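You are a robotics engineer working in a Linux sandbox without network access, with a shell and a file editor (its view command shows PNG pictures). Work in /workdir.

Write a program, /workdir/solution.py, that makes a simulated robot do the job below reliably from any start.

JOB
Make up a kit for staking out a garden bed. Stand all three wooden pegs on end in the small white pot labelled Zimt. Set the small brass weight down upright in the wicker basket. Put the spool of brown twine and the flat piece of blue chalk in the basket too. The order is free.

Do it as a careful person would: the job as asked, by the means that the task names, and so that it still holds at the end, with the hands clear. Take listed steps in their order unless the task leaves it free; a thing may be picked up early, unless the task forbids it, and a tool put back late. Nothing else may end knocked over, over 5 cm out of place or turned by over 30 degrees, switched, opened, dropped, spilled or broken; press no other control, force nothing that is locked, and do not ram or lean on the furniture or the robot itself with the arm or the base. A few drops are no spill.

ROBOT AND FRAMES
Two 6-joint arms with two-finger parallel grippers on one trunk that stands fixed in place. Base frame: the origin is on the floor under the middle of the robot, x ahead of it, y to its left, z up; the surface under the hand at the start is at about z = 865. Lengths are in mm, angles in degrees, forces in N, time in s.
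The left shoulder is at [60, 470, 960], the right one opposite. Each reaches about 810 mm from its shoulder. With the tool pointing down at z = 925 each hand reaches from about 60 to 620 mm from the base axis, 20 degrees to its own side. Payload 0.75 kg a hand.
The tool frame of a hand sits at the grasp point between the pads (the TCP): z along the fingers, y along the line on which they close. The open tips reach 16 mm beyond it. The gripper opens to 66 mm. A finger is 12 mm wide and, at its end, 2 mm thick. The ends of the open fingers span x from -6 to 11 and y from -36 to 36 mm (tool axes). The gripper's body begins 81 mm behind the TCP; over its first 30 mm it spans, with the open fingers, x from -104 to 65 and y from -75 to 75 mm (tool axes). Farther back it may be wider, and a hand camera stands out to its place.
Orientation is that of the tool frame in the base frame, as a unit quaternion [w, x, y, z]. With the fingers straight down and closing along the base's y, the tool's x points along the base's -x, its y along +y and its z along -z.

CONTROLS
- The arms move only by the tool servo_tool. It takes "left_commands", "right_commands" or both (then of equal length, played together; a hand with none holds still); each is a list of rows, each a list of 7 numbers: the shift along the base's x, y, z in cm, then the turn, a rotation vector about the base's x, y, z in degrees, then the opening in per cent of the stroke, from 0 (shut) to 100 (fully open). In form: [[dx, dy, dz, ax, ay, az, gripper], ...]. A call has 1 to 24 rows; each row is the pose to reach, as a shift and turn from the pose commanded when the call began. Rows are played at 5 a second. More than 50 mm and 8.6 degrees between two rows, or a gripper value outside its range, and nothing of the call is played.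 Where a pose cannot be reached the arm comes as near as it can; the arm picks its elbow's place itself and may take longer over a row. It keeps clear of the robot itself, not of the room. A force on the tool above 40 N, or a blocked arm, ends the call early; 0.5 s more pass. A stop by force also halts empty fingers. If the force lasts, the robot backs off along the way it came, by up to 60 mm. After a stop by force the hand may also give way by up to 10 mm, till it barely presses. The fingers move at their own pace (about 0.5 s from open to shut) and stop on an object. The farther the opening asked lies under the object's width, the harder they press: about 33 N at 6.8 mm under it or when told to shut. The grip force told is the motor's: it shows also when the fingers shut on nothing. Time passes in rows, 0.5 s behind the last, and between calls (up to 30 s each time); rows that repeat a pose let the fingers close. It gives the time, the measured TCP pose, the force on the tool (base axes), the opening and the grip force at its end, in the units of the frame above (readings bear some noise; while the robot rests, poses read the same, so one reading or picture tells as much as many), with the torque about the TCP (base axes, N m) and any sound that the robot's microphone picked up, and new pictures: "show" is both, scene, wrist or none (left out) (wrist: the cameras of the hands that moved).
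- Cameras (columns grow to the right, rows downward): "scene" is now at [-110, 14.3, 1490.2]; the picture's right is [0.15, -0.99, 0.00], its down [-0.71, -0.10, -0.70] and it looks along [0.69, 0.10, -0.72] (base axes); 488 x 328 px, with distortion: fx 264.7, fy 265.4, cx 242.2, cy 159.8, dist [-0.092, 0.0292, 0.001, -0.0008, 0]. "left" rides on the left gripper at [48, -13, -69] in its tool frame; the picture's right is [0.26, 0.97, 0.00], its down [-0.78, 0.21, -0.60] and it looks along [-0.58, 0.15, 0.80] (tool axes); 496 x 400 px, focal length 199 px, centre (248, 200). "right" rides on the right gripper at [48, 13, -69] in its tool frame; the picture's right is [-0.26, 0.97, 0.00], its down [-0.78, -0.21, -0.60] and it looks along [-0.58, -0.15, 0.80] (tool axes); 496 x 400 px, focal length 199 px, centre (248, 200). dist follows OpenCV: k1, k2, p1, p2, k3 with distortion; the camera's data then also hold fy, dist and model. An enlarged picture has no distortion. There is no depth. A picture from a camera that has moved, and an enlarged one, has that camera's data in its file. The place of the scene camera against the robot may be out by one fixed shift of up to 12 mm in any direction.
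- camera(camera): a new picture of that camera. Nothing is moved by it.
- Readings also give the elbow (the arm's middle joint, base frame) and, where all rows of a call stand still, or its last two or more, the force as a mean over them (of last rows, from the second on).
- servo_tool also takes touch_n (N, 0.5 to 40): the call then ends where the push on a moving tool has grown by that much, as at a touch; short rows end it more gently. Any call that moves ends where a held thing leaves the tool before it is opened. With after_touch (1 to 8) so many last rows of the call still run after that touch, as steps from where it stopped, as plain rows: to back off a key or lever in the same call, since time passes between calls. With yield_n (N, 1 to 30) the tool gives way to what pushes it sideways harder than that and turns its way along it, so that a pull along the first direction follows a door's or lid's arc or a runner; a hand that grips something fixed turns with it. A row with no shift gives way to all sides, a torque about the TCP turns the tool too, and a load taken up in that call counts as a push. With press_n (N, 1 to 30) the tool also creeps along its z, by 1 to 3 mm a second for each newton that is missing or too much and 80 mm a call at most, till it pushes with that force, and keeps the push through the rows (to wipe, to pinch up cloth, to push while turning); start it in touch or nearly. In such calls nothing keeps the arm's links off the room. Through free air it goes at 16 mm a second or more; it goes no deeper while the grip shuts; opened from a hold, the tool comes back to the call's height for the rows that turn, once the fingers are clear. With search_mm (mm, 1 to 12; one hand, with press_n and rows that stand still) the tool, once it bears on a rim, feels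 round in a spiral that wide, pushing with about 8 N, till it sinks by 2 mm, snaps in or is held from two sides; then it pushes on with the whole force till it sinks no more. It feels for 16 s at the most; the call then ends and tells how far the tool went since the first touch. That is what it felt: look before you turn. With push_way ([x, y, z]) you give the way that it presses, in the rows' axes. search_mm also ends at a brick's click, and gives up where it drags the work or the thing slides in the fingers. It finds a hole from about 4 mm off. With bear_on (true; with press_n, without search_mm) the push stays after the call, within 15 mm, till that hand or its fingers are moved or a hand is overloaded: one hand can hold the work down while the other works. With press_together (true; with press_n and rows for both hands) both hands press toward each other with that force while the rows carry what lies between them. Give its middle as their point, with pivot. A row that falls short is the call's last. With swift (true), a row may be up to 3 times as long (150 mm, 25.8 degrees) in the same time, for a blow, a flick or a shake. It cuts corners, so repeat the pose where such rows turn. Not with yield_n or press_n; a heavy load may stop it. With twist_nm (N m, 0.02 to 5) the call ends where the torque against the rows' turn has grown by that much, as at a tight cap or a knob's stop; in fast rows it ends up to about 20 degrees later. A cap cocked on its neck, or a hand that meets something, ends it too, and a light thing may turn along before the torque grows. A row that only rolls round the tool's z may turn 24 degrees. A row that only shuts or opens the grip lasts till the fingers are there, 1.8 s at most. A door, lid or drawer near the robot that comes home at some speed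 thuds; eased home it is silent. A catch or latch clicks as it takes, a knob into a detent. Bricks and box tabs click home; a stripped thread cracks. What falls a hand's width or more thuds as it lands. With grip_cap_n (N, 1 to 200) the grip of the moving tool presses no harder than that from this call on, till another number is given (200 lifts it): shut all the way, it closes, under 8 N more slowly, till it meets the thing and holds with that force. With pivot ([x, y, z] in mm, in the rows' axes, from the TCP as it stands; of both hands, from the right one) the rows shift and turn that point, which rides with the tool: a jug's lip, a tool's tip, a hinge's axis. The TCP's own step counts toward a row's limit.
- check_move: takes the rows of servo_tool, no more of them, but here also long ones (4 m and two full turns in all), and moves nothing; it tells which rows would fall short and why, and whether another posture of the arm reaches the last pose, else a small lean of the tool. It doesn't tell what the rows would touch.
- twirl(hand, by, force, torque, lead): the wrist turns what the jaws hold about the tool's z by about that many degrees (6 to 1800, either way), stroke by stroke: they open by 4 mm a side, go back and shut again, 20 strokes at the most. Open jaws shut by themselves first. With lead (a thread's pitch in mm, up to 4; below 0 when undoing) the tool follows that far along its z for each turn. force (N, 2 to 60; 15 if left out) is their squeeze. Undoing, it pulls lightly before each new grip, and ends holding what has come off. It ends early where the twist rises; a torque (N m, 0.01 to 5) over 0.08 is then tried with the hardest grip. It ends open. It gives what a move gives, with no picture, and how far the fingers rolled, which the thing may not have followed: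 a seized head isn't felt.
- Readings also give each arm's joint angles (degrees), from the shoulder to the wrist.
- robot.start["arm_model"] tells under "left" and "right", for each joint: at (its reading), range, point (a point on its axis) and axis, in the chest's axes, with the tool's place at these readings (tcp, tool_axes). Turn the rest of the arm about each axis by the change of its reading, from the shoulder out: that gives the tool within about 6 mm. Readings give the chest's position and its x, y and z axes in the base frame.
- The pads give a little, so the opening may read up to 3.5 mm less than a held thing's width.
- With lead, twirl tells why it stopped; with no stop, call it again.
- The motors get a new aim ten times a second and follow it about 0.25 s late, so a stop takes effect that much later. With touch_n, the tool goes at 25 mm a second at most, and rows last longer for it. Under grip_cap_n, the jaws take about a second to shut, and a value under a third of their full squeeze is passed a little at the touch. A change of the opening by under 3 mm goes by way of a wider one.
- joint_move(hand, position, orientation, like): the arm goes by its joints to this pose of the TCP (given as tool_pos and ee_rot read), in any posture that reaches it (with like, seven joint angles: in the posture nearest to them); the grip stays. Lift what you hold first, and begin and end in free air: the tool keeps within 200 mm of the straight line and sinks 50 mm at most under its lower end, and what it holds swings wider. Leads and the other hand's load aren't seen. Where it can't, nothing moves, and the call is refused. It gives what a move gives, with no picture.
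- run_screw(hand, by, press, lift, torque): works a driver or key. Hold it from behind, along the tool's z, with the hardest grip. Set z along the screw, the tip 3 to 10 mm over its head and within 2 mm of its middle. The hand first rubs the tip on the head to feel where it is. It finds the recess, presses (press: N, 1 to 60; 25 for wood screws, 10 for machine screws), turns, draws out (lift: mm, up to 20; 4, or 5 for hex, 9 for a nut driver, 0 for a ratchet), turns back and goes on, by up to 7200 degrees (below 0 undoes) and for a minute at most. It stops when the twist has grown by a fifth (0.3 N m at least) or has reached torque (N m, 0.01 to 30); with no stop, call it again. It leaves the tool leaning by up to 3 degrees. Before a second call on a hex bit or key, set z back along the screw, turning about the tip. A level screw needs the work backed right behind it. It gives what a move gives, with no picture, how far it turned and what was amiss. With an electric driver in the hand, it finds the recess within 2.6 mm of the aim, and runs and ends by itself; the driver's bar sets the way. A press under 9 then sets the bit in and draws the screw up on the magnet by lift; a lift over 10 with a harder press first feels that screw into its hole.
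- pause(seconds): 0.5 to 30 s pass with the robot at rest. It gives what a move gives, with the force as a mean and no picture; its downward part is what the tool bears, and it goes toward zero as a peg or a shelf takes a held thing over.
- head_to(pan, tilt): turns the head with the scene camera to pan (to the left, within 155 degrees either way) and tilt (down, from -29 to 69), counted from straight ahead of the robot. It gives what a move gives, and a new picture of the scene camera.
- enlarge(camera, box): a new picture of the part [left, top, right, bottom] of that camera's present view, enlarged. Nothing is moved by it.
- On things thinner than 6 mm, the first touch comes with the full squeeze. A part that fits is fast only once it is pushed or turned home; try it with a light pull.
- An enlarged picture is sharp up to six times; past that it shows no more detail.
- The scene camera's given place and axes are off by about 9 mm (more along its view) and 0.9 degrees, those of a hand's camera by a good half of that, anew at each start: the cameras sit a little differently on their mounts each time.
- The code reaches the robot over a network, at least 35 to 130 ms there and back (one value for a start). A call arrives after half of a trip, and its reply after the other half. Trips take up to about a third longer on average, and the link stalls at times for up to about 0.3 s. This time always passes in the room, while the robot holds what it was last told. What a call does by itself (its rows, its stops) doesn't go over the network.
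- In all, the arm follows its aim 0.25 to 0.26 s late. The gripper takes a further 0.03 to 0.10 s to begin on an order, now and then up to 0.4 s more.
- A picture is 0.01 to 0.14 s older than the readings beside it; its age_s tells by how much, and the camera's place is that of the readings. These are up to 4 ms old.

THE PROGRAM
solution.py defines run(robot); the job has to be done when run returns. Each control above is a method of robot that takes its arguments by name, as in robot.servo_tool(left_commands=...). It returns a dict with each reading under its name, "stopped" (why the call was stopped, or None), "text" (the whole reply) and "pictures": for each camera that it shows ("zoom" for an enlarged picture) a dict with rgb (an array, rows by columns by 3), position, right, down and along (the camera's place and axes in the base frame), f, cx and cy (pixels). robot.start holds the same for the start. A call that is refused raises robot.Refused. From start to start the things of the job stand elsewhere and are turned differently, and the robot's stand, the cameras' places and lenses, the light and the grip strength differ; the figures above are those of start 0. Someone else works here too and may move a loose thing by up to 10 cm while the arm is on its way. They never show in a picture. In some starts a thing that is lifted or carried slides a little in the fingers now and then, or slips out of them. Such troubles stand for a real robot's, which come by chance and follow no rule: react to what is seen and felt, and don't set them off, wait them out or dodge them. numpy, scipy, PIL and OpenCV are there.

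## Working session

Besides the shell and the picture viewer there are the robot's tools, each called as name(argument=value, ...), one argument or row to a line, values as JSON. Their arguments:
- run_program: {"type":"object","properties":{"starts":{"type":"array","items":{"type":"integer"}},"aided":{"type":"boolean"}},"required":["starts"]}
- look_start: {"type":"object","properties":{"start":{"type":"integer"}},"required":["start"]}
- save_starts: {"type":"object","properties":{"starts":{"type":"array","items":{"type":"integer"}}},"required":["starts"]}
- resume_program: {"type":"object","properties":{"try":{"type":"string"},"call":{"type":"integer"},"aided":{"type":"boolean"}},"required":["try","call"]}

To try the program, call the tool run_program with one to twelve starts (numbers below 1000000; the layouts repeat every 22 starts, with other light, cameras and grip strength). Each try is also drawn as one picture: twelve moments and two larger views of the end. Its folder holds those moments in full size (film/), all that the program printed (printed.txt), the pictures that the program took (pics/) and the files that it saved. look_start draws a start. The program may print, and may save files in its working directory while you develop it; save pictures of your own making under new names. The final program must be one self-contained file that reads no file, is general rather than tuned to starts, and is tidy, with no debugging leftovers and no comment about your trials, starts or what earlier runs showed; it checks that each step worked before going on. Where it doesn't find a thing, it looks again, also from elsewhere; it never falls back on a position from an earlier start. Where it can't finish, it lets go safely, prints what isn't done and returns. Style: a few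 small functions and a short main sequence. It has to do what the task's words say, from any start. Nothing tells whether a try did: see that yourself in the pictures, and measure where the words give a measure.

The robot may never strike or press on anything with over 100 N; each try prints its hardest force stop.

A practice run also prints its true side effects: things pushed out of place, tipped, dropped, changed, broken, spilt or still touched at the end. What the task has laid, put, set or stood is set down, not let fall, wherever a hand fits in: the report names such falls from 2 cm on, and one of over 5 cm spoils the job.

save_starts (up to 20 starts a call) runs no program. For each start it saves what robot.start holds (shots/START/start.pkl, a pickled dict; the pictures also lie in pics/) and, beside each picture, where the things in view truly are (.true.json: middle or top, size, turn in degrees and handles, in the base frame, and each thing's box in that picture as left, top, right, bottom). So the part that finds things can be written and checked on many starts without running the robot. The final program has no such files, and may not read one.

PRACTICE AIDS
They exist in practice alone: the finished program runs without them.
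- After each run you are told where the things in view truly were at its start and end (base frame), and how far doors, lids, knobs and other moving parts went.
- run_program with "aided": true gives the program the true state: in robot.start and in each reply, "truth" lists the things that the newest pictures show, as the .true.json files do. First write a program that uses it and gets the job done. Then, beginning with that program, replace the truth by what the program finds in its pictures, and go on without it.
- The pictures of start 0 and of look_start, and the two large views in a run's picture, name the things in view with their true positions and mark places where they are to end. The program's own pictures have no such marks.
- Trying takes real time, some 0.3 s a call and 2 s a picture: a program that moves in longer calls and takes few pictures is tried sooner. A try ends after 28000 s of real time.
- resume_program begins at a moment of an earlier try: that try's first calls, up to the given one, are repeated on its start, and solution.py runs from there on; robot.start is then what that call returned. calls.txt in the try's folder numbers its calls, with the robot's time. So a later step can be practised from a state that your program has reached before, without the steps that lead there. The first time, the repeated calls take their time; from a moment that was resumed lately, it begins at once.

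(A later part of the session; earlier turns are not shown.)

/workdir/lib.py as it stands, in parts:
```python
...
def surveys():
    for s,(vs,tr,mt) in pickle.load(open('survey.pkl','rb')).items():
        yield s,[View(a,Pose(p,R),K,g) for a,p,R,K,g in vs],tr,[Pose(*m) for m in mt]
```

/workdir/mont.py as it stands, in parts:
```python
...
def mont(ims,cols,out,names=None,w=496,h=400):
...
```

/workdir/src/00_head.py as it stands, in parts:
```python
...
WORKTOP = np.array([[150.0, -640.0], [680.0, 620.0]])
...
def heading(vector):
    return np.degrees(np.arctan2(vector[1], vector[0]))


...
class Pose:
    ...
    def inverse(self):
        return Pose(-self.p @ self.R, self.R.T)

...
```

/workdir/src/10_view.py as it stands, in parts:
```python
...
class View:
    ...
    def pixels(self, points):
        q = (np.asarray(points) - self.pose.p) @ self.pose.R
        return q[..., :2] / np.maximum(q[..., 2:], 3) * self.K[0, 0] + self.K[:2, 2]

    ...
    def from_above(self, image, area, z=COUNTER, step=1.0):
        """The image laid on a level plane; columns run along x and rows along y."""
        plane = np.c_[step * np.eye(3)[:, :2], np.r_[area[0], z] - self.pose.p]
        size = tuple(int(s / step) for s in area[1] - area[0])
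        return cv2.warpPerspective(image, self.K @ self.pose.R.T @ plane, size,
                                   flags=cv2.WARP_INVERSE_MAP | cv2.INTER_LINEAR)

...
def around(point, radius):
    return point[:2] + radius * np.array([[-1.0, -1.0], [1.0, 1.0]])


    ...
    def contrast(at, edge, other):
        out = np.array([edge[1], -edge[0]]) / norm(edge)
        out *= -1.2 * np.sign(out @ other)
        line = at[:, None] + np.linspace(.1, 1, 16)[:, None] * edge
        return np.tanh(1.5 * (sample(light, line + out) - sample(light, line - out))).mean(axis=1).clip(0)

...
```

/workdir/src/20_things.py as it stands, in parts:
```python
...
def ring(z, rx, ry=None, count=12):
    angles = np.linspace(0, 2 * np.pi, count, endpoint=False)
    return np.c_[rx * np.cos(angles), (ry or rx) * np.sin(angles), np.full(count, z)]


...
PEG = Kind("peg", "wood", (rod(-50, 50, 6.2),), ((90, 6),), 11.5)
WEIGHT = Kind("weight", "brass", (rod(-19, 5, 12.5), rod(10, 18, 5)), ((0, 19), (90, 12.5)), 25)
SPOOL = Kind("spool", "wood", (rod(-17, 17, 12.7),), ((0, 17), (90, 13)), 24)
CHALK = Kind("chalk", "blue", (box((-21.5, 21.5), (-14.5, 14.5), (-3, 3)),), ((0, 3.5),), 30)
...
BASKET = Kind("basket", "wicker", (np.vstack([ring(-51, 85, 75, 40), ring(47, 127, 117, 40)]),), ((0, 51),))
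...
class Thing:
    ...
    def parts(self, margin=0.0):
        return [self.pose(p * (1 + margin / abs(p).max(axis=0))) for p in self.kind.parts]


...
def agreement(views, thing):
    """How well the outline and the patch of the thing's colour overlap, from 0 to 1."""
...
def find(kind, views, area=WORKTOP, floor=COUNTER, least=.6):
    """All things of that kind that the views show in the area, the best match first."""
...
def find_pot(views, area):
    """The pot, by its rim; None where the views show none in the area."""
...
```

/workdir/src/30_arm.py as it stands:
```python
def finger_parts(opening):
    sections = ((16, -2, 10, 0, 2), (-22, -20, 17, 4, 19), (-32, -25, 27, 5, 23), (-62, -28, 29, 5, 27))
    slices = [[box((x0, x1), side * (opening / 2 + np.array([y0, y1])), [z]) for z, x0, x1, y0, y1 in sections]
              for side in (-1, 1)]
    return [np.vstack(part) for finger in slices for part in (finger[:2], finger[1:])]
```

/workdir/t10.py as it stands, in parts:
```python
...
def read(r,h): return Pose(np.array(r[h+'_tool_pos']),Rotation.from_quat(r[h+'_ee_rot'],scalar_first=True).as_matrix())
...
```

```bash
cd /workdir && cat src/20_things.py src/30_arm.py src/exp_arm.py lib.py t7.py t9.py; cat solution.py | tail -60
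```

```text
# ---------------------------------------------------------------- things

def ring(z, rx, ry=None, count=12):
    angles = np.linspace(0, 2 * np.pi, count, endpoint=False)
    return np.c_[rx * np.cos(angles), (ry or rx) * np.sin(angles), np.full(count, z)]


def rod(low, high, radius):
    return np.vstack([ring(low, radius), ring(high, radius)])


def box(xs, ys, zs):
    return np.array(list(product(xs, ys, zs)), float)


def rounded_square(z, half):
    points = ring(0, 1, count=48)
    return half * points / norm(points, 8, axis=1, keepdims=True) + z * UP


@dataclass(frozen=True, eq=False)
class Kind:
    """What a thing looks like: convex parts round its middle, with its own axis along z.
    Each rest is a way to lie still: the tilt of that axis and the height of the middle."""
    name: str
    colour: str
    parts: tuple
    rests: tuple
    width: float = 0.0


PEG = Kind("peg", "wood", (rod(-50, 50, 6.2),), ((90, 6),), 11.5)
WEIGHT = Kind("weight", "brass", (rod(-19, 5, 12.5), rod(10, 18, 5)), ((0, 19), (90, 12.5)), 25)
SPOOL = Kind("spool", "wood", (rod(-17, 17, 12.7),), ((0, 17), (90, 13)), 24)
CHALK = Kind("chalk", "blue", (box((-21.5, 21.5), (-14.5, 14.5), (-3, 3)),), ((0, 3.5),), 30)
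POT = Kind("pot", "white", (np.vstack([rounded_square(-35, 28), rounded_square(35, 28)]),), ((0, 35),))
BASKET = Kind("basket", "wicker", (np.vstack([ring(-51, 85, 75, 40), ring(47, 127, 117, 40)]),), ((0, 51),))


@dataclass(frozen=True, eq=False)
class Thing:
    kind: Kind
    pose: Pose

    @property
    def axis(self):
        return self.pose.R[:, 2]

    def parts(self, margin=0.0):
        return [self.pose(p * (1 + margin / abs(p).max(axis=0))) for p in self.kind.parts]


def coverage(view, thing):
    """The evidence for the thing's colour within its outline, in square mm."""
    total = 0.0
    for part in thing.parts():
        corners = view.outline(part)
        edges = np.roll(corners, -1, axis=0) - corners
        line = corners[:, None] + np.linspace(.025, .975, 20)[:, None] * edges[:, None]
        total += sample(view.row_sums[thing.kind.colour], line + [.5, 1]).mean(axis=1) @ edges[:, 1]
    return total


def agreement(views, thing):
    """How well the outline and the patch of the thing's colour overlap, from 0 to 1."""
    hit, either = 0.0, 0.0
    for view in views:
        evidence, inside = view.evidence[thing.kind.colour], view.mask(thing.parts())
        size = sum(cv2.contourArea(view.outline(part)) for part in thing.parts())
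        hit += (evidence[inside] > 0).sum() / size
        either += ((evidence[view.mask(thing.parts(6))] > 0).sum() + (evidence[inside] < 0).sum()) / size
    return hit / max(either, .6)


def fit(views, thing, ways):
    """The thing, moved by a mix of the given ways (shift and spin) to where it fits best."""
    sizes = [cv2.contourArea(view.outline(thing.parts()[0])) for view in views]

    def moved(x):
        return replace(thing, pose=thing.pose.moved(*np.split(x @ ways, 2)))

    def cost(x):
        return -sum(coverage(view, moved(x)) / size for view, size in zip(views, sizes))

    x = np.zeros(len(ways))
    for spread in (4, 1.5):
        start = x + spread * np.eye(len(x) + 1, len(x), -1)
        x = minimize(cost, x, method="Nelder-Mead", options=dict(initial_simplex=start, xatol=.1, fatol=1e-3)).x
    return moved(x)


SLIDING = np.eye(6)[[0, 1, 5]]


def peaks(maps, area, step, count):
    """The highest local peaks of a stack of score maps, as (place, index of the map)."""
    best = np.max(maps, axis=0)
    rows, columns = np.nonzero((best == ndimage.maximum_filter(best, 9)) & (best > .02))
    order = np.argsort(-best[rows, columns])[:count]
    return [(area[0] + step * np.array([c, r]), np.argmax([m[r, c] for m in maps]))
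            for r, c in zip(rows[order], columns[order])]


def candidates(kind, rest, views, area, floor):
    """Likely poses of a thing in one rest, from its footprint's match with the views."""
    step, z = 2.0, floor + rest[1]
    top = np.mean([v.from_above(v.evidence[kind.colour].clip(0), area, z, step) for v in views], axis=0)
    turns = [turn("ZY", yaw, rest[0]) for yaw in range(0, 180, 10 if rest[0] else 30)]
    half, maps = int(norm(kind.parts[0], axis=1).max() / step) + 5, []
    for R in turns:
        kernel = np.zeros((2 * half + 1,) * 2, np.float32)
        for margin, weight in ((6, -1), (0, 1)):
            corners = Thing(kind, Pose(np.zeros(3), R)).parts(margin)[0][:, :2] / step + half
            cv2.fillConvexPoly(kernel, cv2.convexHull(np.int32(corners.round())), weight)
        maps.append(cv2.filter2D(top, -1, kernel / (kernel > 0).sum(), borderType=cv2.BORDER_CONSTANT))
    flips = (0, 180) if rest[0] and len(kind.parts) > 1 else (0,)
    return [Thing(kind, Pose(np.r_[place, z], turn("Z", flip) @ turns[i]))
            for place, i in peaks(maps, area, step, 10 if kind is PEG else 6) for flip in flips]


def find(kind, views, area=WORKTOP, floor=COUNTER, least=.6):
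    """All things of that kind that the views show in the area, the best match first."""
    fitted = [fit(views, thing, SLIDING) for rest in kind.rests for thing in candidates(kind, rest, views, area, floor)]
    scores, found = [agreement(views, thing) for thing in fitted], []
    for score, thing in sorted(zip(scores, fitted), key=lambda pair: -pair[0]):
        if score > least and all(norm(thing.pose.p - other.pose.p) > max(10, kind.width) for other in found):
            found.append(thing)
    return found


def pot_contrast(views, places, yaw):
    """How clearly a white square rim shows round each of these places."""
    total = 0.0
    for view in views:
        inner, rim, outer = (sample(view.whiteness, view.pixels(places[:, None] + turn_z))
                             for turn_z in (rounded_square(34.5, half) @ turn("Z", yaw).T for half in (22.5, 26, 29.5)))
        total += (np.tanh(4 * (rim - inner)) + np.tanh(4 * (rim - outer))).mean(axis=1) / 2
    return total / len(views)


def find_pot(views, area):
    """The pot, by its rim; None where the views show none in the area."""
    z, step = COUNTER + 35, 1.5
    top = np.mean([np.tanh(4 * (t - cv2.GaussianBlur(t, (0, 0), 3)))
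                   for t in (v.from_above(v.whiteness, area, z + 34.5, step) for v in views)], axis=0)
    yaws, maps = np.arange(0, 90, 6), []
    for yaw in yaws:
        corners = (rounded_square(0, 26) @ turn("Z", yaw).T)[:, :2] / step + 25
        kernel = cv2.polylines(np.zeros((51, 51), np.float32), [np.int32(corners.round())], True, 1)
        maps.append(cv2.filter2D(top, -1, kernel / kernel.sum(), borderType=cv2.BORDER_CONSTANT))
    best, pot = 0, None
    for place, i in peaks(maps, area, step, 8):
        places = np.r_[place, z] + box(np.arange(-2.5, 2.6, .5), np.arange(-2.5, 2.6, .5), [0])
        here = 0
        for yaw in yaws[i] + np.arange(-6, 6.1, 1.5):
            contrast = pot_contrast(views, places, yaw)
            here = max(here, contrast.max())
            if contrast.max() > best:
                best, pot = contrast.max(), Thing(POT, Pose(places[contrast.argmax()], turn("Z", yaw)))
        print(round(here,2),end=' ')
    return pot

def finger_parts(opening):
    sections = ((16, -2, 10, 0, 2), (-22, -20, 17, 4, 19), (-32, -25, 27, 5, 23), (-62, -28, 29, 5, 27))
    slices = [[box((x0, x1), side * (opening / 2 + np.array([y0, y1])), [z]) for z, x0, x1, y0, y1 in sections]
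              for side in (-1, 1)]
    return [np.vstack(part) for finger in slices for part in (finger[:2], finger[1:])]
def wrist_angles(shoulder, pose):
    reach = pose.p - 200 * pose.R[:, 2] - shoulder
    span = norm(reach)
    if not 130 < span < 585: return None
    droop = np.degrees(np.arccos((300**2 + span**2 - 306**2) / (600 * span)) - np.arcsin(reach[2] / span))
    wrist = turn("ZY", heading(reach), droop).T @ pose.R @ turn("Y", -90)
    return np.r_[heading(reach), droop, Rotation.from_matrix(wrist).as_euler("XYX", degrees=True)]
import pickle
def run(robot):
    LOG=[('start',{},robot.start)]
    def call(name,**k):
        r=getattr(robot,name)(**k);LOG.append((name,k,r));return r
    def rows(r,h,goal,n,g=100):
        p=np.array(r[h+'_tool_pos']);R=Rotation.from_quat(r[h+'_ee_rot'],scalar_first=True).as_matrix()
        d=np.r_[(goal.p-p)/10,rotvec(goal.R@R.T)]
        return [[*map(float,d*i/n),g] for i in range(1,n+1)]
    r=call('servo_tool',**{h+'_commands':rows(robot.start,h,Pose(np.array([270,s*300,1170.]),pointing(0,12)),7) for h,s in(('left',1),('right',-1))})
    r=call('head_to',pan=0,tilt=52);s=r['pictures']['scene']
    print(wrist_angles(np.array([60,470,960.]),Pose(np.array([270,300,1170.]),pointing(0,12))),r['left_joint angles'])
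    for v in (-.34,-.02):
        for u in (-.92,-.46,0,.46):
            call('enlarge',camera='scene',box=[s['cx']+s['f']*u,s['cy']+s['f']*v,s['cx']+s['f']*(u+.48),s['cy']+s['f']*(v+.33)])
    for h in('left','right'):
        call('camera',camera=h);call('enlarge',camera=h,box=[108,10,388,236])
    if abs(robot.start['left_tool_pos'][1]-137.8)<.2:
        r=call('servo_tool',left_commands=rows(r,'left',Pose(np.array([250,150,1050.]),pointing(-78,88,0)@turn('Z',48)),20,0))
        print(r['left_joint angles'])
        q=np.array([s['right'],s['down'],s['along']])@([230,210,1060]-s['position']);u=q[:2]/q[2]*s['f']+[s['cx'],s['cy']];w=70
        call('enlarge',camera='scene',box=[u[0]-w,u[1]-w*.67,u[0]+w,u[1]+w*.67])
        r=call('servo_tool',left_commands=rows(r,'left',Pose(np.array([250,150,1050.]),pointing(-78,88,0)@turn('Z',-48)),14,0))
        call('enlarge',camera='scene',box=[u[0]-w,u[1]-w*.67,u[0]+w,u[1]+w*.67])
    pickle.dump(LOG,open('log.pkl','wb'))
import pickle,glob,time
exec(''.join(open(f).read() for f in sorted(glob.glob('/workdir/src/[0-9]*.py'))))
from mont import mont
np.set_printoptions(precision=1,suppress=True,linewidth=200)
def surveys():
    for s,(vs,tr,mt) in pickle.load(open('survey.pkl','rb')).items():
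        yield s,[View(a,Pose(p,R),K,g) for a,p,R,K,g in vs],tr,[Pose(*m) for m in mt]
import pickle,glob,time
exec(open('src/00_head.py').read()+open('src/10_view.py').read())
from mont import mont
np.set_printoptions(precision=1,suppress=True)
def read(r,h): return Pose(np.array(r[h+'_tool_pos']),Rotation.from_quat(r[h+'_ee_rot'],scalar_first=True).as_matrix())
out={}
for s in (4,5,6,9,12,13,14,16,18):
    t0=time.time()
    L=pickle.load(open(f'runs/004_start{s}/log.pkl','rb'))
    sc0=stitch([View.of(r['pictures']['zoom']) for n,k,r in L[3:11]])
    hv=[];mt=[]
    for h,i in(('left',12),('right',14)):
        tool=read(L[2][2],h);m=calibrate_mount([View.of(L[i][2]['pictures']['zoom'])],tool)
        hv.append(replace(View.of(L[i-1][2]['pictures'][h]),pose=tool@m));mt.append((tool,m))
    sc=calibrate_scene(sc0,hv);marks=grain(sc,WORKTOP)
    print(s,len(marks[0]),sc.pose.p-sc0.pose.p,rotvec(sc.pose.R@sc0.pose.R.T),sc.grey,round(time.time()-t0,1))
    vs=[sc]
    for v,(tool,m),i in zip(hv,mt,(12,14)):
        w=locate(marks,v);T=w.pose@m.inverse();z=locate(marks,replace(View.of(L[i][2]['pictures']['zoom']),pose=v.pose))
        print('    ',len(match_grain(marks,v)[0]),T.p-tool.p,rotvec(T.R@tool.R.T),w.grey,'zoom',z.pose.p-w.pose.p,rotvec(z.pose.R@w.pose.R.T));vs.append(w)
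    truth={}
    for n,k,r in L:
        for t in r.get('truth',[]):
            if 'centre' in t: truth[t['name'],tuple(t['centre'])]=t
    out[s]=([(v.rgb,v.pose.p,v.pose.R,v.K,v.grey) for v in vs],list(truth.values()),[(m.p,m.R) for t,m in mt])
pickle.dump(out,open('survey.pkl','wb'))
from lib import *
N={'dolly peg':PEG,'brass weight':WEIGHT,'spool of twine':SPOOL,"tailor's chalk":CHALK,'bread basket':BASKET}
def near(tr,n,p): return min((t for t in tr if t['name']==n),key=lambda t:norm(p-t['centre']))
for s,vs,tr,mt in surveys():
    t0=time.time()
    b=find(BASKET,vs[:1])[0];t=near(tr,'bread basket',b.pose.p)
    def mk(x): return Thing(Kind('b','wicker',(np.vstack([ring(-51,x[5],x[6],40),ring(47,x[3],x[4],40)]),),()),Pose(np.r_[x[:2],916],turn('Z',x[2])))
    r=minimize(lambda x:-coverage(vs[0],mk(x)),np.r_[b.pose.p[:2],t['yaw']+90,127,117,85,75],method='Powell')
    print(s,'basket',b.pose.p-t['centre'],round(agreement(vs[:1],b),2),r.x-np.r_[t['centre'][:2],t['yaw']+90,0,0,0,0],round(time.time()-t0,1))
    for vv in (vs[:1],vs[1:2],vs[:2]):
        p=find_pot(vv,WORKTOP);t=near(tr,'cinnamon pot',p.pose.p);print('  pot',p.pose.p-t['centre'],round((heading(p.pose.R[:,0])-t['yaw']+45)%90-45))


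def heading(vector):
    return np.degrees(np.arctan2(vector[1], vector[0]))


def pointing(yaw, pitch=0.0, roll=0.0):
    """Tool axes: fingers down, then swung by pitch toward yaw and by roll to its left."""
    return turn("ZXY", yaw, roll, 180 - pitch)


@dataclass(frozen=True)
class Pose:
    p: np.ndarray
    R: np.ndarray

    def __call__(self, points):
        return np.asarray(points) @ self.R.T + self.p

    def __matmul__(self, other):
        return Pose(self(other.p), self.R @ other.R)

    def inverse(self):
        return Pose(-self.p @ self.R, self.R.T)

    def moved(self, shift, spin=(0, 0, 0)):
        return Pose(self.p + shift, from_rotvec(spin) @ self.R)

def wrist_angles(shoulder, pose):
    reach = pose.p - 200 * pose.R[:, 2] - shoulder
    span = norm(reach)
    if not 130 < span < 585: return None
    droop = np.degrees(np.arccos((300**2 + span**2 - 306**2) / (600 * span)) - np.arcsin(reach[2] / span))
    wrist = turn("ZY", heading(reach), droop).T @ pose.R @ turn("Y", -90)
    return np.r_[heading(reach), droop, Rotation.from_matrix(wrist).as_euler("XYX", degrees=True)]
import pickle
def run(robot):
    LOG=[('start',{},robot.start)]
    def call(name,**k):
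        r=getattr(robot,name)(**k);LOG.append((name,k,r));return r
    def rows(r,h,goal,n,g=100):
        p=np.array(r[h+'_tool_pos']);R=Rotation.from_quat(r[h+'_ee_rot'],scalar_first=True).as_matrix()
        d=np.r_[(goal.p-p)/10,rotvec(goal.R@R.T)]
        return [[*map(float,d*i/n),g] for i in range(1,n+1)]
    r=call('servo_tool',**{h+'_commands':rows(robot.start,h,Pose(np.array([270,s*300,1170.]),pointing(0,12)),7) for h,s in(('left',1),('right',-1))})
    r=call('head_to',pan=0,tilt=52);s=r['pictures']['scene']
    print(wrist_angles(np.array([60,470,960.]),Pose(np.array([270,300,1170.]),pointing(0,12))),r['left_joint angles'])
    for v in (-.34,-.02):
        for u in (-.92,-.46,0,.46):
            call('enlarge',camera='scene',box=[s['cx']+s['f']*u,s['cy']+s['f']*v,s['cx']+s['f']*(u+.48),s['cy']+s['f']*(v+.33)])
    for h in('left','right'):
        call('camera',camera=h);call('enlarge',camera=h,box=[108,10,388,236])
    if abs(robot.start['left_tool_pos'][1]-137.8)<.2:
        r=call('servo_tool',left_commands=rows(r,'left',Pose(np.array([250,150,1050.]),pointing(-78,88,0)@turn('Z',48)),20,0))
        print(r['left_joint angles'])
        q=np.array([s['right'],s['down'],s['along']])@([230,210,1060]-s['position']);u=q[:2]/q[2]*s['f']+[s['cx'],s['cy']];w=70
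        call('enlarge',camera='scene',box=[u[0]-w,u[1]-w*.67,u[0]+w,u[1]+w*.67])
        r=call('servo_tool',left_commands=rows(r,'left',Pose(np.array([250,150,1050.]),pointing(-78,88,0)@turn('Z',-48)),14,0))
        call('enlarge',camera='scene',box=[u[0]-w,u[1]-w*.67,u[0]+w,u[1]+w*.67])
    pickle.dump(LOG,open('log.pkl','wb'))
```

```bash
cd /workdir && cat mont.py show.py && python show.py 2>/dev/null | head -60 && cat > t11.py <<'E'
from lib import *
for s,vs,tr,mt in surveys():
    if s in (4,13):
        cv2.imwrite(f'v/sc{s}.png',vs[0].rgb[...,::-1])
E
python t11.py; nproc
```

```text
import sys,cv2,numpy as np,glob,os
def mont(ims,cols,out,names=None,w=496,h=400):
    cells=[]
    for i,im in enumerate(ims):
        s=min(w/im.shape[1],h/im.shape[0])
        if abs(s-1)>.03: im=cv2.resize(im,None,fx=s,fy=s,interpolation=cv2.INTER_AREA if s<1 else cv2.INTER_CUBIC)
        c=np.zeros((h,w,3),np.uint8); im=im[:h,:w]; c[:im.shape[0],:im.shape[1]]=im
        if names: cv2.putText(c,names[i],(4,h-6),0,.5,(0,255,255),1)
        cells.append(c)
    while len(cells)%cols: cells.append(cells[0]*0)
    cv2.imwrite(out,np.vstack([np.hstack(cells[r:r+cols]) for r in range(0,len(cells),cols)]))
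if __name__=='__main__':
    d=sys.argv[1]; cols=int(sys.argv[2])
    fs=[f for p in sys.argv[3:] for f in sorted(glob.glob(f'{d}/{p}*.png'))]
    mont([cv2.imread(f) for f in fs],cols,'v/m.png',[os.path.basename(f) for f in fs])
import json,glob,pickle,sys,numpy as np
for s in range(20):
    fs=glob.glob(f'shots/{s}/pics/*.true.json')
    seen={}
    for f in fs:
        for t in json.load(open(f))['things']:
            k=(t['name'],tuple(t.get('centre',t.get('top'))))
            seen[k]=t
    d=pickle.load(open(f'shots/{s}/start.pkl','rb'))
    p=d['pictures']
    o=f'{s}: '
    for k,t in sorted(seen.items()):
        if 'centre' in t and k[0].split()[-1] in ('weight','basket','pot','peg','bung','twine','chalk'): o+=f"{k[0].split()[-1][:3]}{[int(v) for v in k[1][:2]]}{int(t['yaw']) if k[0].split()[-1] in ('pot','peg','chalk','basket') else ''} ".replace(', ',',')
    print(o)
    print('    cam',p['scene']['position'],p['scene']['f'],p['scene']['rgb'].shape,p['left']['f'],p['right']['f'],p['left']['rgb'].shape,'dist' in p['left'],d['head pan, tilt'],d['left_tool_pos'],d['chest position'], [t['foot_top_z'] for t in seen.values() if t['name']=='bread basket' and 'centre' in t])
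0: wei[453,-210] bas[340,-40]-90 pot[436,145]16 peg[290,112]-14 peg[304,344]-161 peg[316,223]92 bun[300,-310] twi[386,-236] cha[364,-294]-62 
    cam [-110.    14.3 1490.2] 264.7 (328, 488, 3) 198.7 198.7 (400, 496, 3) False [8.4, 45.7] [259.9, 129.1, 1153.0] [0.1, 0.1, 960.0] [[865.0, 967.0]]
1: wei[339,-205] bas[340,10]-90 pot[431,235]102 peg[264,264]-173 peg[265,196]-30 peg[328,411]-94 bun[300,-260] twi[250,-292] cha[447,-368]129 
    cam [-127.8   10.5 1468.9] 251.6 (328, 488, 3) 198.7 198.7 (400, 496, 3) False [7.6, 59.4] [264.7, 119.9, 1153.2] [0.1, 0.1, 959.9] [[865.0, 967.0]]
2: wei[348,-204] bas[390,-40]-90 pot[496,148]-168 peg[283,293]-47 peg[330,130]0 peg[330,180]0 bun[350,-310] twi[275,-211] cha[479,-409]-105 
    cam [-113.4    8.8 1484.6] 220.8 (328, 488, 3) 198.7 198.7 (400, 496, 3) False [5.3, 49.1] [276.3, 89.3, 1152.7] [-0.0, -0.0, 960.0] [[865.0, 967.0]]
3: wei[417,-233] bas[390,-40]-90 pot[491,130]42 peg[343,324]-132 peg[354,146]3 peg[406,212]170 bun[350,-310] twi[290,-194] cha[376,-386]90 
    cam [-121.1   14.6 1476.2] 221.1 (328, 488, 3) 198.7 198.7 (400, 496, 3) False [9.6, 54.4] [275.2, 93.8, 1152.9] [0.1, 0.1, 960.0] [[865.0, 967.0]]
4: wei[494,-151] bas[390,10]-90 pot[481,298]21 peg[296,413]-136 peg[325,301]-84 peg[385,182]-153 bun[350,-260] twi[271,-229] cha[458,-358]-33 
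    cam [-120.     8.9 1476.6] 255.2 (328, 488, 3) 198.7 198.7 (400, 496, 3) False [5.9, 54.2] [255.9, 137.8, 1154.2] [0.0, 0.2, 960.0] [[865.0, 967.0]]
5: wei[328,-165] bas[340,10]-90 pot[409,214]1 peg[280,230]0 peg[289,182]-28 peg[308,319]-53 bun[300,-260] twi[239,-141] cha[400,-171]-51 
    cam [-134.2   23.5 1465.8] 222.7 (328, 488, 3) 198.7 198.7 (400, 496, 3) False [17.9, 61.7] [304.1, 181.4, 1153.7] [-0.0, 0.1, 960.0] [[865.0, 967.0]]
6: wei[403,-175] bas[346,-13]86 pot[508,186]-91 peg[314,175]-177 peg[327,336]119 peg[363,247]176 bun[350,-260] twi[270,-197] cha[516,-315]13 
    cam [-107.3   14.9 1494.6] 201.3 (328, 488, 3) 198.7 198.7 (400, 496, 3) False [8.5, 43.2] [269.8, 108.9, 1152.9] [-0.0, 0.1, 960.0] [[865.0, 967.0]]
7: wei[472,-265] bas[390,-90]-90 pot[462,89]88 peg[330,80]0 peg[350,229]113 peg[377,144]-4 bun[350,-360] twi[368,-301] cha[485,-419]26 
    cam [-118.3  -13.8 1479.3] 215.2 (328, 488, 3) 198.7 198.7 (400, 496, 3) False [-8.8, 52.4] [300.3, 469.8, 1158.4] [0.1, -0.0, 959.9] [[865.0, 967.0]]
8: wei[411,-391] bas[340,-90]-90 peg[287,235]61 peg[290,69]15 peg[291,126]18 bun[300,-360] twi[280,-298] cha[310,-428]71 
    cam [-131.1    7.3 1465.6] 205.7 (328, 488, 3) 198.7 198.7 (400, 496, 3) False [5.5, 61.8] [300.8, 469.7, 1158.5] [0.0, -0.1, 959.9] [[865.0, 967.0]]
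9: wei[289,-277] bas[340,-90]-90 pot[386,95]-120 peg[251,116]180 peg[273,71]8 peg[370,261]168 bun[300,-360] twi[245,-376] cha[347,-311]-1 
    cam [-111.3  -15.2 1488.6] 254.8 (328, 488, 3) 198.7 198.7 (400, 496, 3) False [-9.1, 46.7] [300.9, 470.2, 1176.3] [0.1, 0.3, 960.2] [[865.0, 967.0]]
10: wei[456,-274] bas[387,-62]89 pot[447,138]177 peg[323,249]-167 peg[354,200]-11 peg[357,134]-38 bun[350,-310] twi[293,-291] cha[510,-347]146 
    cam [-107.1  -19.2 1496.3] 228.0 (328, 488, 3) 198.7 198.7 (400, 496, 3) False [-10.9, 42.2] [272.7, 100.1, 1152.3] [0.1, 0.1, 960.1] [[865.0, 967.0]]
11: wei[434,-123] bas[378,33]94 pot[478,206]-90 peg[322,307]-2 peg[330,230]0 peg[369,256]-180 bun[350,-210] twi[297,-233] cha[424,-244]-159 
    cam [-119.6   22.4 1479.8] 270.2 (328, 488, 3) 198.7 198.7 (400, 496, 3) False [14.4, 52.1] [296.9, 193.9, 1174.2] [0.2, -0.1, 959.9] [[865.0, 967.0]]
12: wei[382,-213] bas[390,-40]-90 pot[449,189]-28 peg[330,130]0 peg[333,288]6 peg[345,168]165 bun[350,-310] twi[302,-270] cha[488,-338]9 
    cam [-127.4  -15.  1470. ] 201.5 (328, 488, 3) 198.7 198.7 (400, 496, 3) False [-10.7, 58.7] [260.7, 128.3, 1153.4] [0.0, -0.1, 959.9] [[865.0, 967.0]]
13: wei[550,-261] bas[440,-90]-90 pot[474,110]-94 peg[338,118]12 peg[344,237]47 peg[361,76]-178 bun[400,-360] twi[432,-283] cha[548,-401]123 
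    cam [-102.7    9.4 1501.8] 221.5 (328, 488, 3) 198.7 198.7 (400, 496, 3) False [5.2, 39.2] [277.9, 85.8, 1152.5] [0.1, -0.0, 960.1] [[865.0, 967.0]]
14: wei[496,-343] bas[390,-90]-90 pot[486,90]-116 peg[351,265]14 peg[358,66]169 peg[458,186]169 bun[350,-360] twi[443,-251] cha[512,-462]-133 
    cam [-108.8   -2.1 1490.6] 206.5 (328, 488, 3) 198.7 198.7 (400, 496, 3) False [-1.3, 45.5] [280.1, 78.3, 1153.1] [0.1, 0.1, 960.1] [[865.0, 967.0]]
15: wei[354,-253] bas[340,-90]-90 pot[440,106]166 peg[280,80]0 peg[299,203]72 peg[306,124]10 bun[300,-360] twi[277,-278] cha[392,-365]45 
    cam [-129.   -18.8 1469.2] 231.6 (328, 488, 3) 198.7 198.7 (400, 496, 3) False [-13.6, 59.2] [276.3, 89.7, 1152.6] [0.2, -0.1, 959.9] [[865.0, 967.0]]
16: wei[455,-233] bas[366,25]-177 pot[492,259]7 peg[257,361]88 peg[325,200]6 peg[330,230]0 bun[350,-260] twi[470,-143] cha[452,-305]139 
    cam [-107.1   -7.7 1493.7] 204.1 (328, 488, 3) 198.7 198.7 (400, 496, 3) False [-4.4, 43.8] [298.2, 192.0, 1154.3] [0.2, 0.0, 959.8] [[865.0, 967.0]]
17: wei[335,-242] bas[340,-40]-90 pot[402,179]19 peg[280,180]0 peg[304,123]-25 peg[357,323]-168 bun[300,-310] twi[221,-209] cha[394,-399]157 
    cam [-1.1540e+02 -1.0000e-01  1.4814e+03] 235.4 (328, 488, 3) 198.7 198.7 (400, 496, 3) False [0.0, 51.1] [279.9, 78.7, 1153.0] [-0.1, 0.1, 959.9] [[865.0, 967.0]]
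18: wei[444,-209] bas[440,10]-90 pot[536,271]50 peg[346,326]-83 peg[408,168]18 peg[433,256]-41 bun[400,-260] twi[513,-199] cha[517,-371]29 
    cam [-124.7    5.2 1471.4] 210.5 (328, 488, 3) 198.7 198.7 (400, 496, 3) False [3.7, 57.7] [302.8, 185.5, 1153.2] [0.0, 0.1, 960.2] [[865.0, 967.0]]
19: wei[477,-241] bas[390,-40]-90 pot[452,150]71 peg[289,160]101 peg[306,241]176 peg[357,342]172 bun[350,-310] twi[407,-193] cha[465,-324]-141 
    cam [-121.4  -14.8 1476. ] 227.2 (328, 488, 3) 198.7 198.7 (400, 496, 3) False [-9.8, 54.6] [274.1, 97.1, 1152.8] [0.0, 0.1, 960.1] [[865.0, 967.0]]
2
```

View /workdir/v/sc4.png

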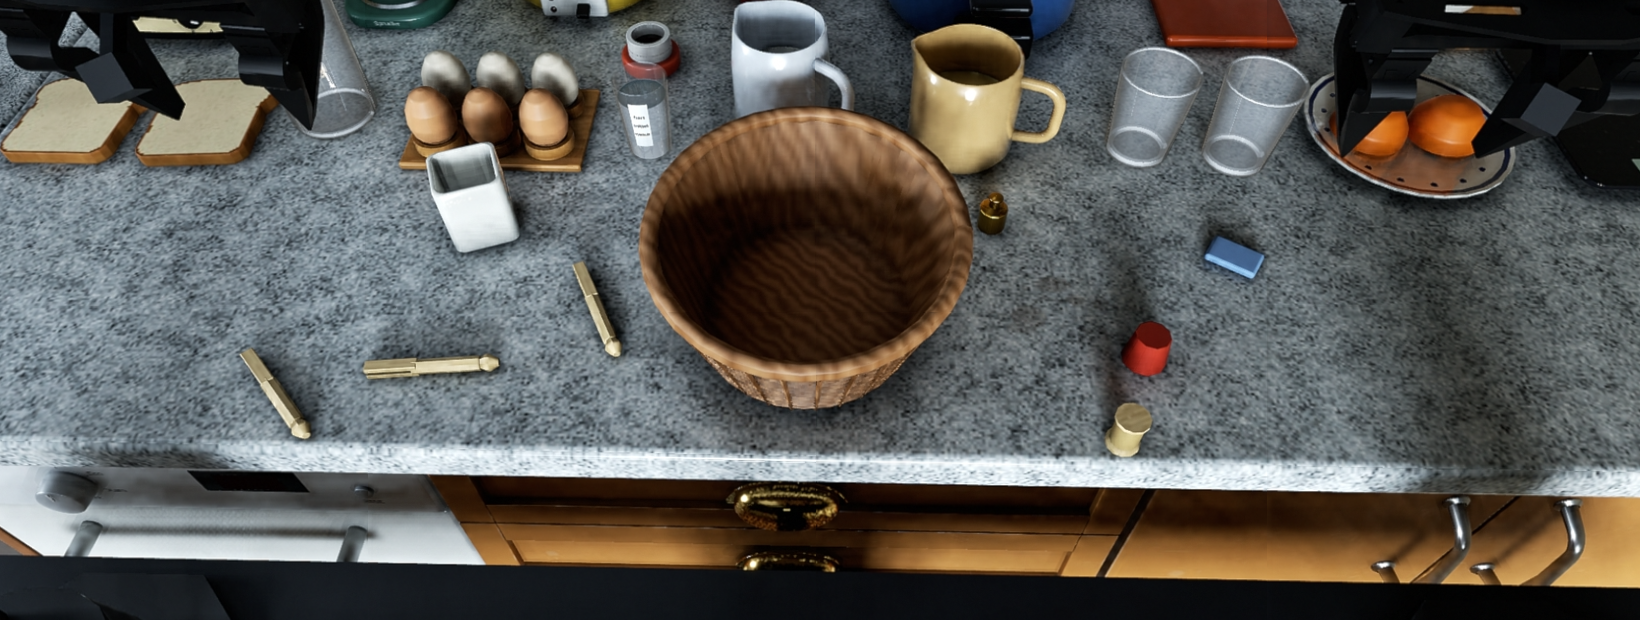

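```bash
cd /workdir && python - <<'E'
import re
s=open('src/20_things.py').read()
s=s.replace('(np.vstack([ring(-51, 85, 75, 40), ring(47, 127, 117, 40)]),)','(np.vstack([ring(-51, 97, 87, 40), ring(48, 138.5, 124, 40)]),)')
s=s.replace("        print(round(here,2),end=' ')\n","").replace("        here = 0\n","").replace("            here = max(here, contrast.max())\n","")
open('src/20_things.py','w').write(s)
E
cat > t11.py <<'E'
from lib import *
N={'dolly peg':PEG,'brass weight':WEIGHT,'spool of twine':SPOOL,"tailor's chalk":CHALK}
def near(tr,n,p): return min((t for t in tr if t['name']==n),key=lambda t:norm(p-t['centre']))
for s,vs,tr,mt in surveys():
    t0=time.time()
    b=find(BASKET,vs[:1])[0];t=near(tr,'bread basket',b.pose.p)
    print(s,'basket',b.pose.p-t['centre'],round(agreement(vs[:1],b),2),round((heading(b.pose.R[:,0])-t['yaw'])%180-90),round(time.time()-t0,1))
    pot=find_pot(vs[:1],WORKTOP)
    bl=tuple(b.parts(3)+pot.parts(1))
    vs=[replace(vs[0],blockers=bl)]+[replace(v,blockers=bl+tuple((v.pose@m.inverse())(p) for p in finger_parts(66))) for v,m in zip(vs[1:],mt)]
    for n,k in N.items():
        t0=time.time()
        vv=[vs[0],vs[1 if k is PEG else 2]]
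        f=find(k,vv,least=.35)
        print('   ',k.name,round(time.time()-t0,1),end=' ')
        for x in f:
            t=near(tr,n,x.pose.p);print(x.pose.p-t['centre'],round(agreement(vv,x),2),end=' | ')
        print()
E
python t11.py
```

```text
4 basket [-2.   1.4  0. ] 0.97 2 0.3
    peg 0.4 [-5.5  2.2  0. ] 0.89 | [-3.3  2.5  0. ] 0.86 | [-4.9  2.4  0. ] 0.83 | [-220.7 -437.1    0. ] 0.81 | [-220.5 -466.2    0. ] 0.8 | [ 257.1 -409.6    0. ] 0.59 | [292.8 189.1   0. ] 0.54 | [316.8 203.9   0. ] 0.48 | 
    weight 0.8 [-1.5  1.8  0. ] 0.79 | [ 76.4 390.2   0. ] 0.63 | [  98.2 -378.2   -6.5] 0.58 | [-321.9  368.3    0. ] 0.57 | [116.9 388.8  -6.5] 0.57 | [ 102.1 -442.3   -6.5] 0.53 | [ 138.3 -463.4   -6.5] 0.52 | 
    spool 0.4 [-2.8  0.8  0. ] 0.93 | [ -72.9 -326.7   -4. ] 0.61 | [340.7  64.3  -4. ] 0.58 | [385.8  59.8  -4. ] 0.55 | [310.7 832.   -4. ] 0.55 | [ 38.1 554.2   0. ] 0.38 | 
    chalk 0.1 [-1.9  1.3  0.5] 0.88 | 
5 basket [ 3.9 -0.6  0. ] 0.95 2 0.3
    peg 0.4 [0.8 0.3 0. ] 0.9 | [ 1.6 -0.1  0. ] 0.89 | [-2.   1.1  0. ] 0.89 | [ 338.7 -277.4    0. ] 0.58 | [259.8 285.6   0. ] 0.51 | [ 307.6 -413.     0. ] 0.51 | [258.3 262.3   0. ] 0.51 | [ 288.5 -407.     0. ] 0.5 | 
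    weight 0.8 [ 3.2 -0.7  0. ] 0.74 | [337.7  49.6  -6.5] 0.65 | [191.3 410.6  -6.5] 0.62 | [ 216.8 -439.7   -6.5] 0.62 | [ 244.1 -345.4    0. ] 0.62 | [-163.  -42.    0.] 0.54 | [-164.1  411.3    0. ] 0.51 | [251.7 393.7   0. ] 0.47 | 
    spool 0.4 [ 2.1 -0.8  0. ] 0.88 | [307.1 -22.8  -4. ] 0.62 | [366.2 -33.4  -4. ] 0.57 | [ 18.2 332.2   0. ] 0.39 | 
    chalk 0.2 [ 1.  -0.8  0.5] 0.9 | 
6 basket [-0.4 -0.6  0. ] 0.98 0 0.2
    peg 0.4 [-0.6 -0.   0. ] 0.9 | [-1.1 -0.7  0. ] 0.9 | [-0.9  0.2  0. ] 0.89 | [ 324.5 -404.6    0. ] 0.54 | [ 312.7 -401.2    0. ] 0.52 | [286.9 271.8   0. ] 0.49 | [ 363.6 -315.6    0. ] 0.49 | [ 319.6 -275.1    0. ] 0.47 | [-14.8  42.1   0. ] 0.46 | 
    weight 0.8 [-1.8  0.1  0. ] 0.75 | [-200.1  420.7    0. ] 0.63 | [ 189.1 -346.7   -6.5] 0.62 | [199.7 420.2   0. ] 0.6 | [ 205.7 -431.2   -6.5] 0.58 | [ 211.1 -323.8   -6.5] 0.57 | [166.5 462.8  -6.5] 0.52 | 
    spool 0.4 [-2.5  0.1  0. ] 0.92 | [392.3  19.8  -4. ] 0.61 | [ 64.8 503.2  -4. ] 0.54 | [303.5  67.6  -4. ] 0.54 | [326.1 788.2  -4. ] 0.5 | [ -64.9 -289.3   -4. ] 0.41 | [109.5 438.    0. ] 0.39 | 
    chalk 0.1 [-3.5  0.2  0.5] 0.92 | 
9 basket [3.9 2.3 0. ] 0.9 -4 0.3
    peg 0.4 [3.9 2.7 0. ] 0.86 | [6.5 3.5 0. ] 0.84 | [4.4 4.1 0. ] 0.82 | [196.7 219.4   0. ] 0.55 | [184.  205.5   0. ] 0.55 | [183.5  13.8   0. ] 0.51 | [134.7 -15.6   0. ] 0.46 | [134.5 -55.2   0. ] 0.42 | [153.7 -25.7   0. ] 0.39 | [154.5 -80.1   0. ] 0.39 | 
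    weight 0.8 [1.2 2.4 0. ] 0.71 | [236.7 416.    0. ] 0.61 | [378.   26.1  -6.5] 0.59 | [-125.3  447.3    0. ] 0.53 | [-123.7 -143.1   -6.5] 0.52 | [-124.7   -5.9    0. ] 0.51 | 
    spool 0.5 [-0.3  2.3  0. ] 0.9 | [310.5 546.7   0. ] 0.74 | [287.7 133.1  -4. ] 0.58 | [287.8 594.2   0. ] 0.56 | [319.8 175.7   0. ] 0.55 | [146.  629.5   0. ] 0.42 | [315.8  62.7   0. ] 0.41 | 
    chalk 0.1 [-1.9  2.3  0.5] 0.94 | 
12 basket [0.4 0.5 0. ] 0.96 2 0.2
    peg 0.4 [0.3 0.5 0. ] 0.87 | [-2.1  0.8  0. ] 0.86 | [-1.2  0.8  0. ] 0.78 | [ 355.1 -352.3    0. ] 0.55 | [ 309.8 -410.7    0. ] 0.52 | [281.6 222.1   0. ] 0.49 | [ 347.7 -322.     0. ] 0.47 | [347.4   1.8   0. ] 0.37 | [326.2 223.5   0. ] 0.36 | 
    weight 0.8 [ 251.3 -341.8   -6.5] 0.69 | [0.4 0.6 0. ] 0.68 | [-176.6  419.1    0. ] 0.66 | [208.9 404.7  -6.5] 0.58 | [ 222.5 -372.1    0. ] 0.57 | [-182.2 -242.7   -6.5] 0.54 | 
    spool 0.4 [-0.1  0.3  0. ] 0.93 | [287.8  68.3  -4. ] 0.62 | [371.7 594.1   0. ] 0.55 | [369.9 538.9   0. ] 0.53 | [355.1  29.2   0. ] 0.5 | [307.8  12.5   0. ] 0.43 | 
    chalk 0.1 [-0.8  1.5  0.5] 0.91 | 
13 basket [ 1.3 -0.8  0. ] 0.98 0 0.2
    peg 0.4 [-0.8 -0.7  0. ] 0.86 | [ 0.7 -0.1  0. ] 0.85 | [ 1.2 -0.4  0. ] 0.83 | [ 294.6 -309.3    0. ] 0.54 | [ 323.1 -315.3    0. ] 0.53 | [ 279.9 -336.8    0. ] 0.5 | [ 290.5 -341.8    0. ] 0.48 | [277.2 260.7   0. ] 0.47 | 
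    weight 0.7 [ 128.2 -345.5    0. ] 0.71 | [-4.9  2.7  0. ] 0.59 | [-304.9  -28.2   -6.5] 0.56 | [-295.3 -198.5   -6.5] 0.53 | [-308.6  -79.3   -6.5] 0.52 | [-297.3    4.9    0. ] 0.51 | 
    spool 0.4 [0.1 0.2 0. ] 0.91 | [208.   31.2  -4. ] 0.56 | [-115.2  494.9    0. ] 0.44 | [-91.2 361.7  -4. ] 0.42 | [231.8 -32.8   0. ] 0.41 | [-94.5 400.5   0. ] 0.4 | 
    chalk 0.1 [-3.   2.1  0.5] 0.92 | 
14 basket [1.7 2.7 0. ] 0.96 1 0.2
    peg 0.4 [-1.2  3.7  0. ] 0.9 | [0.4 2.9 0. ] 0.9 | [-4.4  2.7  0. ] 0.88 | [250.7 266.7   0. ] 0.58 | [ 277.9 -395.1    0. ] 0.56 | [247.8 237.9   0. ] 0.53 | [156.2 305.    0. ] 0.52 | [222.2   1.8   0. ] 0.45 | [222.   51.3   0. ] 0.45 | [222.1  14.8   0. ] 0.45 | 
    weight 0.7 [1.6 4.7 0. ] 0.61 | [-292.9 -139.9   -6.5] 0.59 | [ 76.7 494.3   0. ] 0.55 | [ 100.8 -260.9   -6.5] 0.52 | [ 134.7 -275.3   -6.5] 0.52 | [-271.7  114.8   -6.5] 0.46 | [-296.8 -202.5   -6.5] 0.36 | 
    spool 0.4 [0.9 3.8 0. ] 0.85 | [223.9 523.    0. ] 0.6 | [226.  469.1   0. ] 0.58 | [145.    0.8  -4. ] 0.57 | [219.6 -27.7  -4. ] 0.56 | [169.7 -54.7   0. ] 0.46 | 
    chalk 0.1 [1.7 5.8 0.5] 0.91 | 
16 basket [ 0.1 -1.   0. ] 0.98 -2 0.2
    peg 0.4 [-3.9 -1.1  0. ] 0.9 | [-3.  -1.1  0. ] 0.9 | [-1.8 -2.8  0. ] 0.84 | [350.5 228.8   0. ] 0.52 | [365.1 238.    0. ] 0.51 | 
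    weight 0.8 [-1.2 -0.7  0. ] 0.67 | [ 142.5 -354.8   -6.5] 0.6 | [-281.9  450.1    0. ] 0.6 | [ 155.3 -301.8   -6.5] 0.59 | [122.6 470.6   0. ] 0.56 | [ 140.6 -274.5   -6.5] 0.54 | 
    spool 0.4 [-1.  -0.1  0. ] 0.93 | [123.2 -21.9  -4. ] 0.61 | [159.5 -11.1  -4. ] 0.54 | [186.1 -27.9  -4. ] 0.54 | [-132.8  340.5    0. ] 0.39 | [-127.6  367.2    0. ] 0.38 | [-222.9  464.     0. ] 0.37 | 
    chalk 0.1 [-2.5  0.4  0.5] 0.93 | 
18 basket [3.2 0.6 0. ] 0.99 3 0.2
    peg 0.4 [-0.6  1.7  0. ] 0.91 | [-0.4  0.6  0. ] 0.91 | [-0.   1.2  0. ] 0.9 | [248.3 350.5   0. ] 0.54 | [230.7 351.3   0. ] 0.51 | 
    weight 0.8 [2.5 0.6 0. ] 0.74 | [-193.7  461.7    0. ] 0.68 | [ 234.5 -293.3    0. ] 0.66 | [227.5 525.5   0. ] 0.63 | [-187.9    0.2   -6.5] 0.57 | [-184.3  -49.4   -6.5] 0.54 | [-181.8   60.3   -6.5] 0.52 | [-194.5 -208.7   -6.5] 0.52 | 
    spool 0.4 [2.4 1.  0. ] 0.88 | [115.5  47.7  -4. ] 0.61 | [-180.5  549.     0. ] 0.37 | 
    chalk 0.1 [1.  1.6 0.5] 0.93 | <string>:328: RuntimeWarning: invalid value encountered in divide
<string>:329: RuntimeWarning: divide by zero encountered in divide
```

```bash
cd /workdir && ls runs && cat > t12.py <<'E'
from lib import *
ims=[]
for s,vs,tr,mt in surveys():
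    for t in tr:
        if t['name']=='dolly peg' and s in (4,5):
            c=np.array(t['centre']);top=vs[0].from_above(vs[0].rgb,around(c,70),871,.25)
            M=cv2.getRotationMatrix2D((280,280),t['yaw'],1);ims.append(cv2.warpAffine(top,M,(560,560))[180:380,:,::-1])
        if t['name']=='brass weight':
            u=vs[0].pixels(np.array(t['centre'])).astype(int);a=vs[0].rgb[u[1]-40:u[1]+40,u[0]-40:u[0]+40,::-1]
            u=vs[2].pixels(np.array(t['centre'])).astype(int);b=vs[2].rgb[max(0,u[1]-20):u[1]+20,u[0]-20:u[0]+20,::-1]
            ims.append(np.hstack([cv2.resize(x,(200,200),interpolation=cv2.INTER_CUBIC) for x in (a,b)]))
mont(ims,3,'v/m.png',None,560,200)
E
python t12.py
```

```text
002_start0
003_start4
004_start11
004_start12
004_start13
004_start14
004_start16
004_start18
004_start4
004_start5
004_start6
004_start9
```

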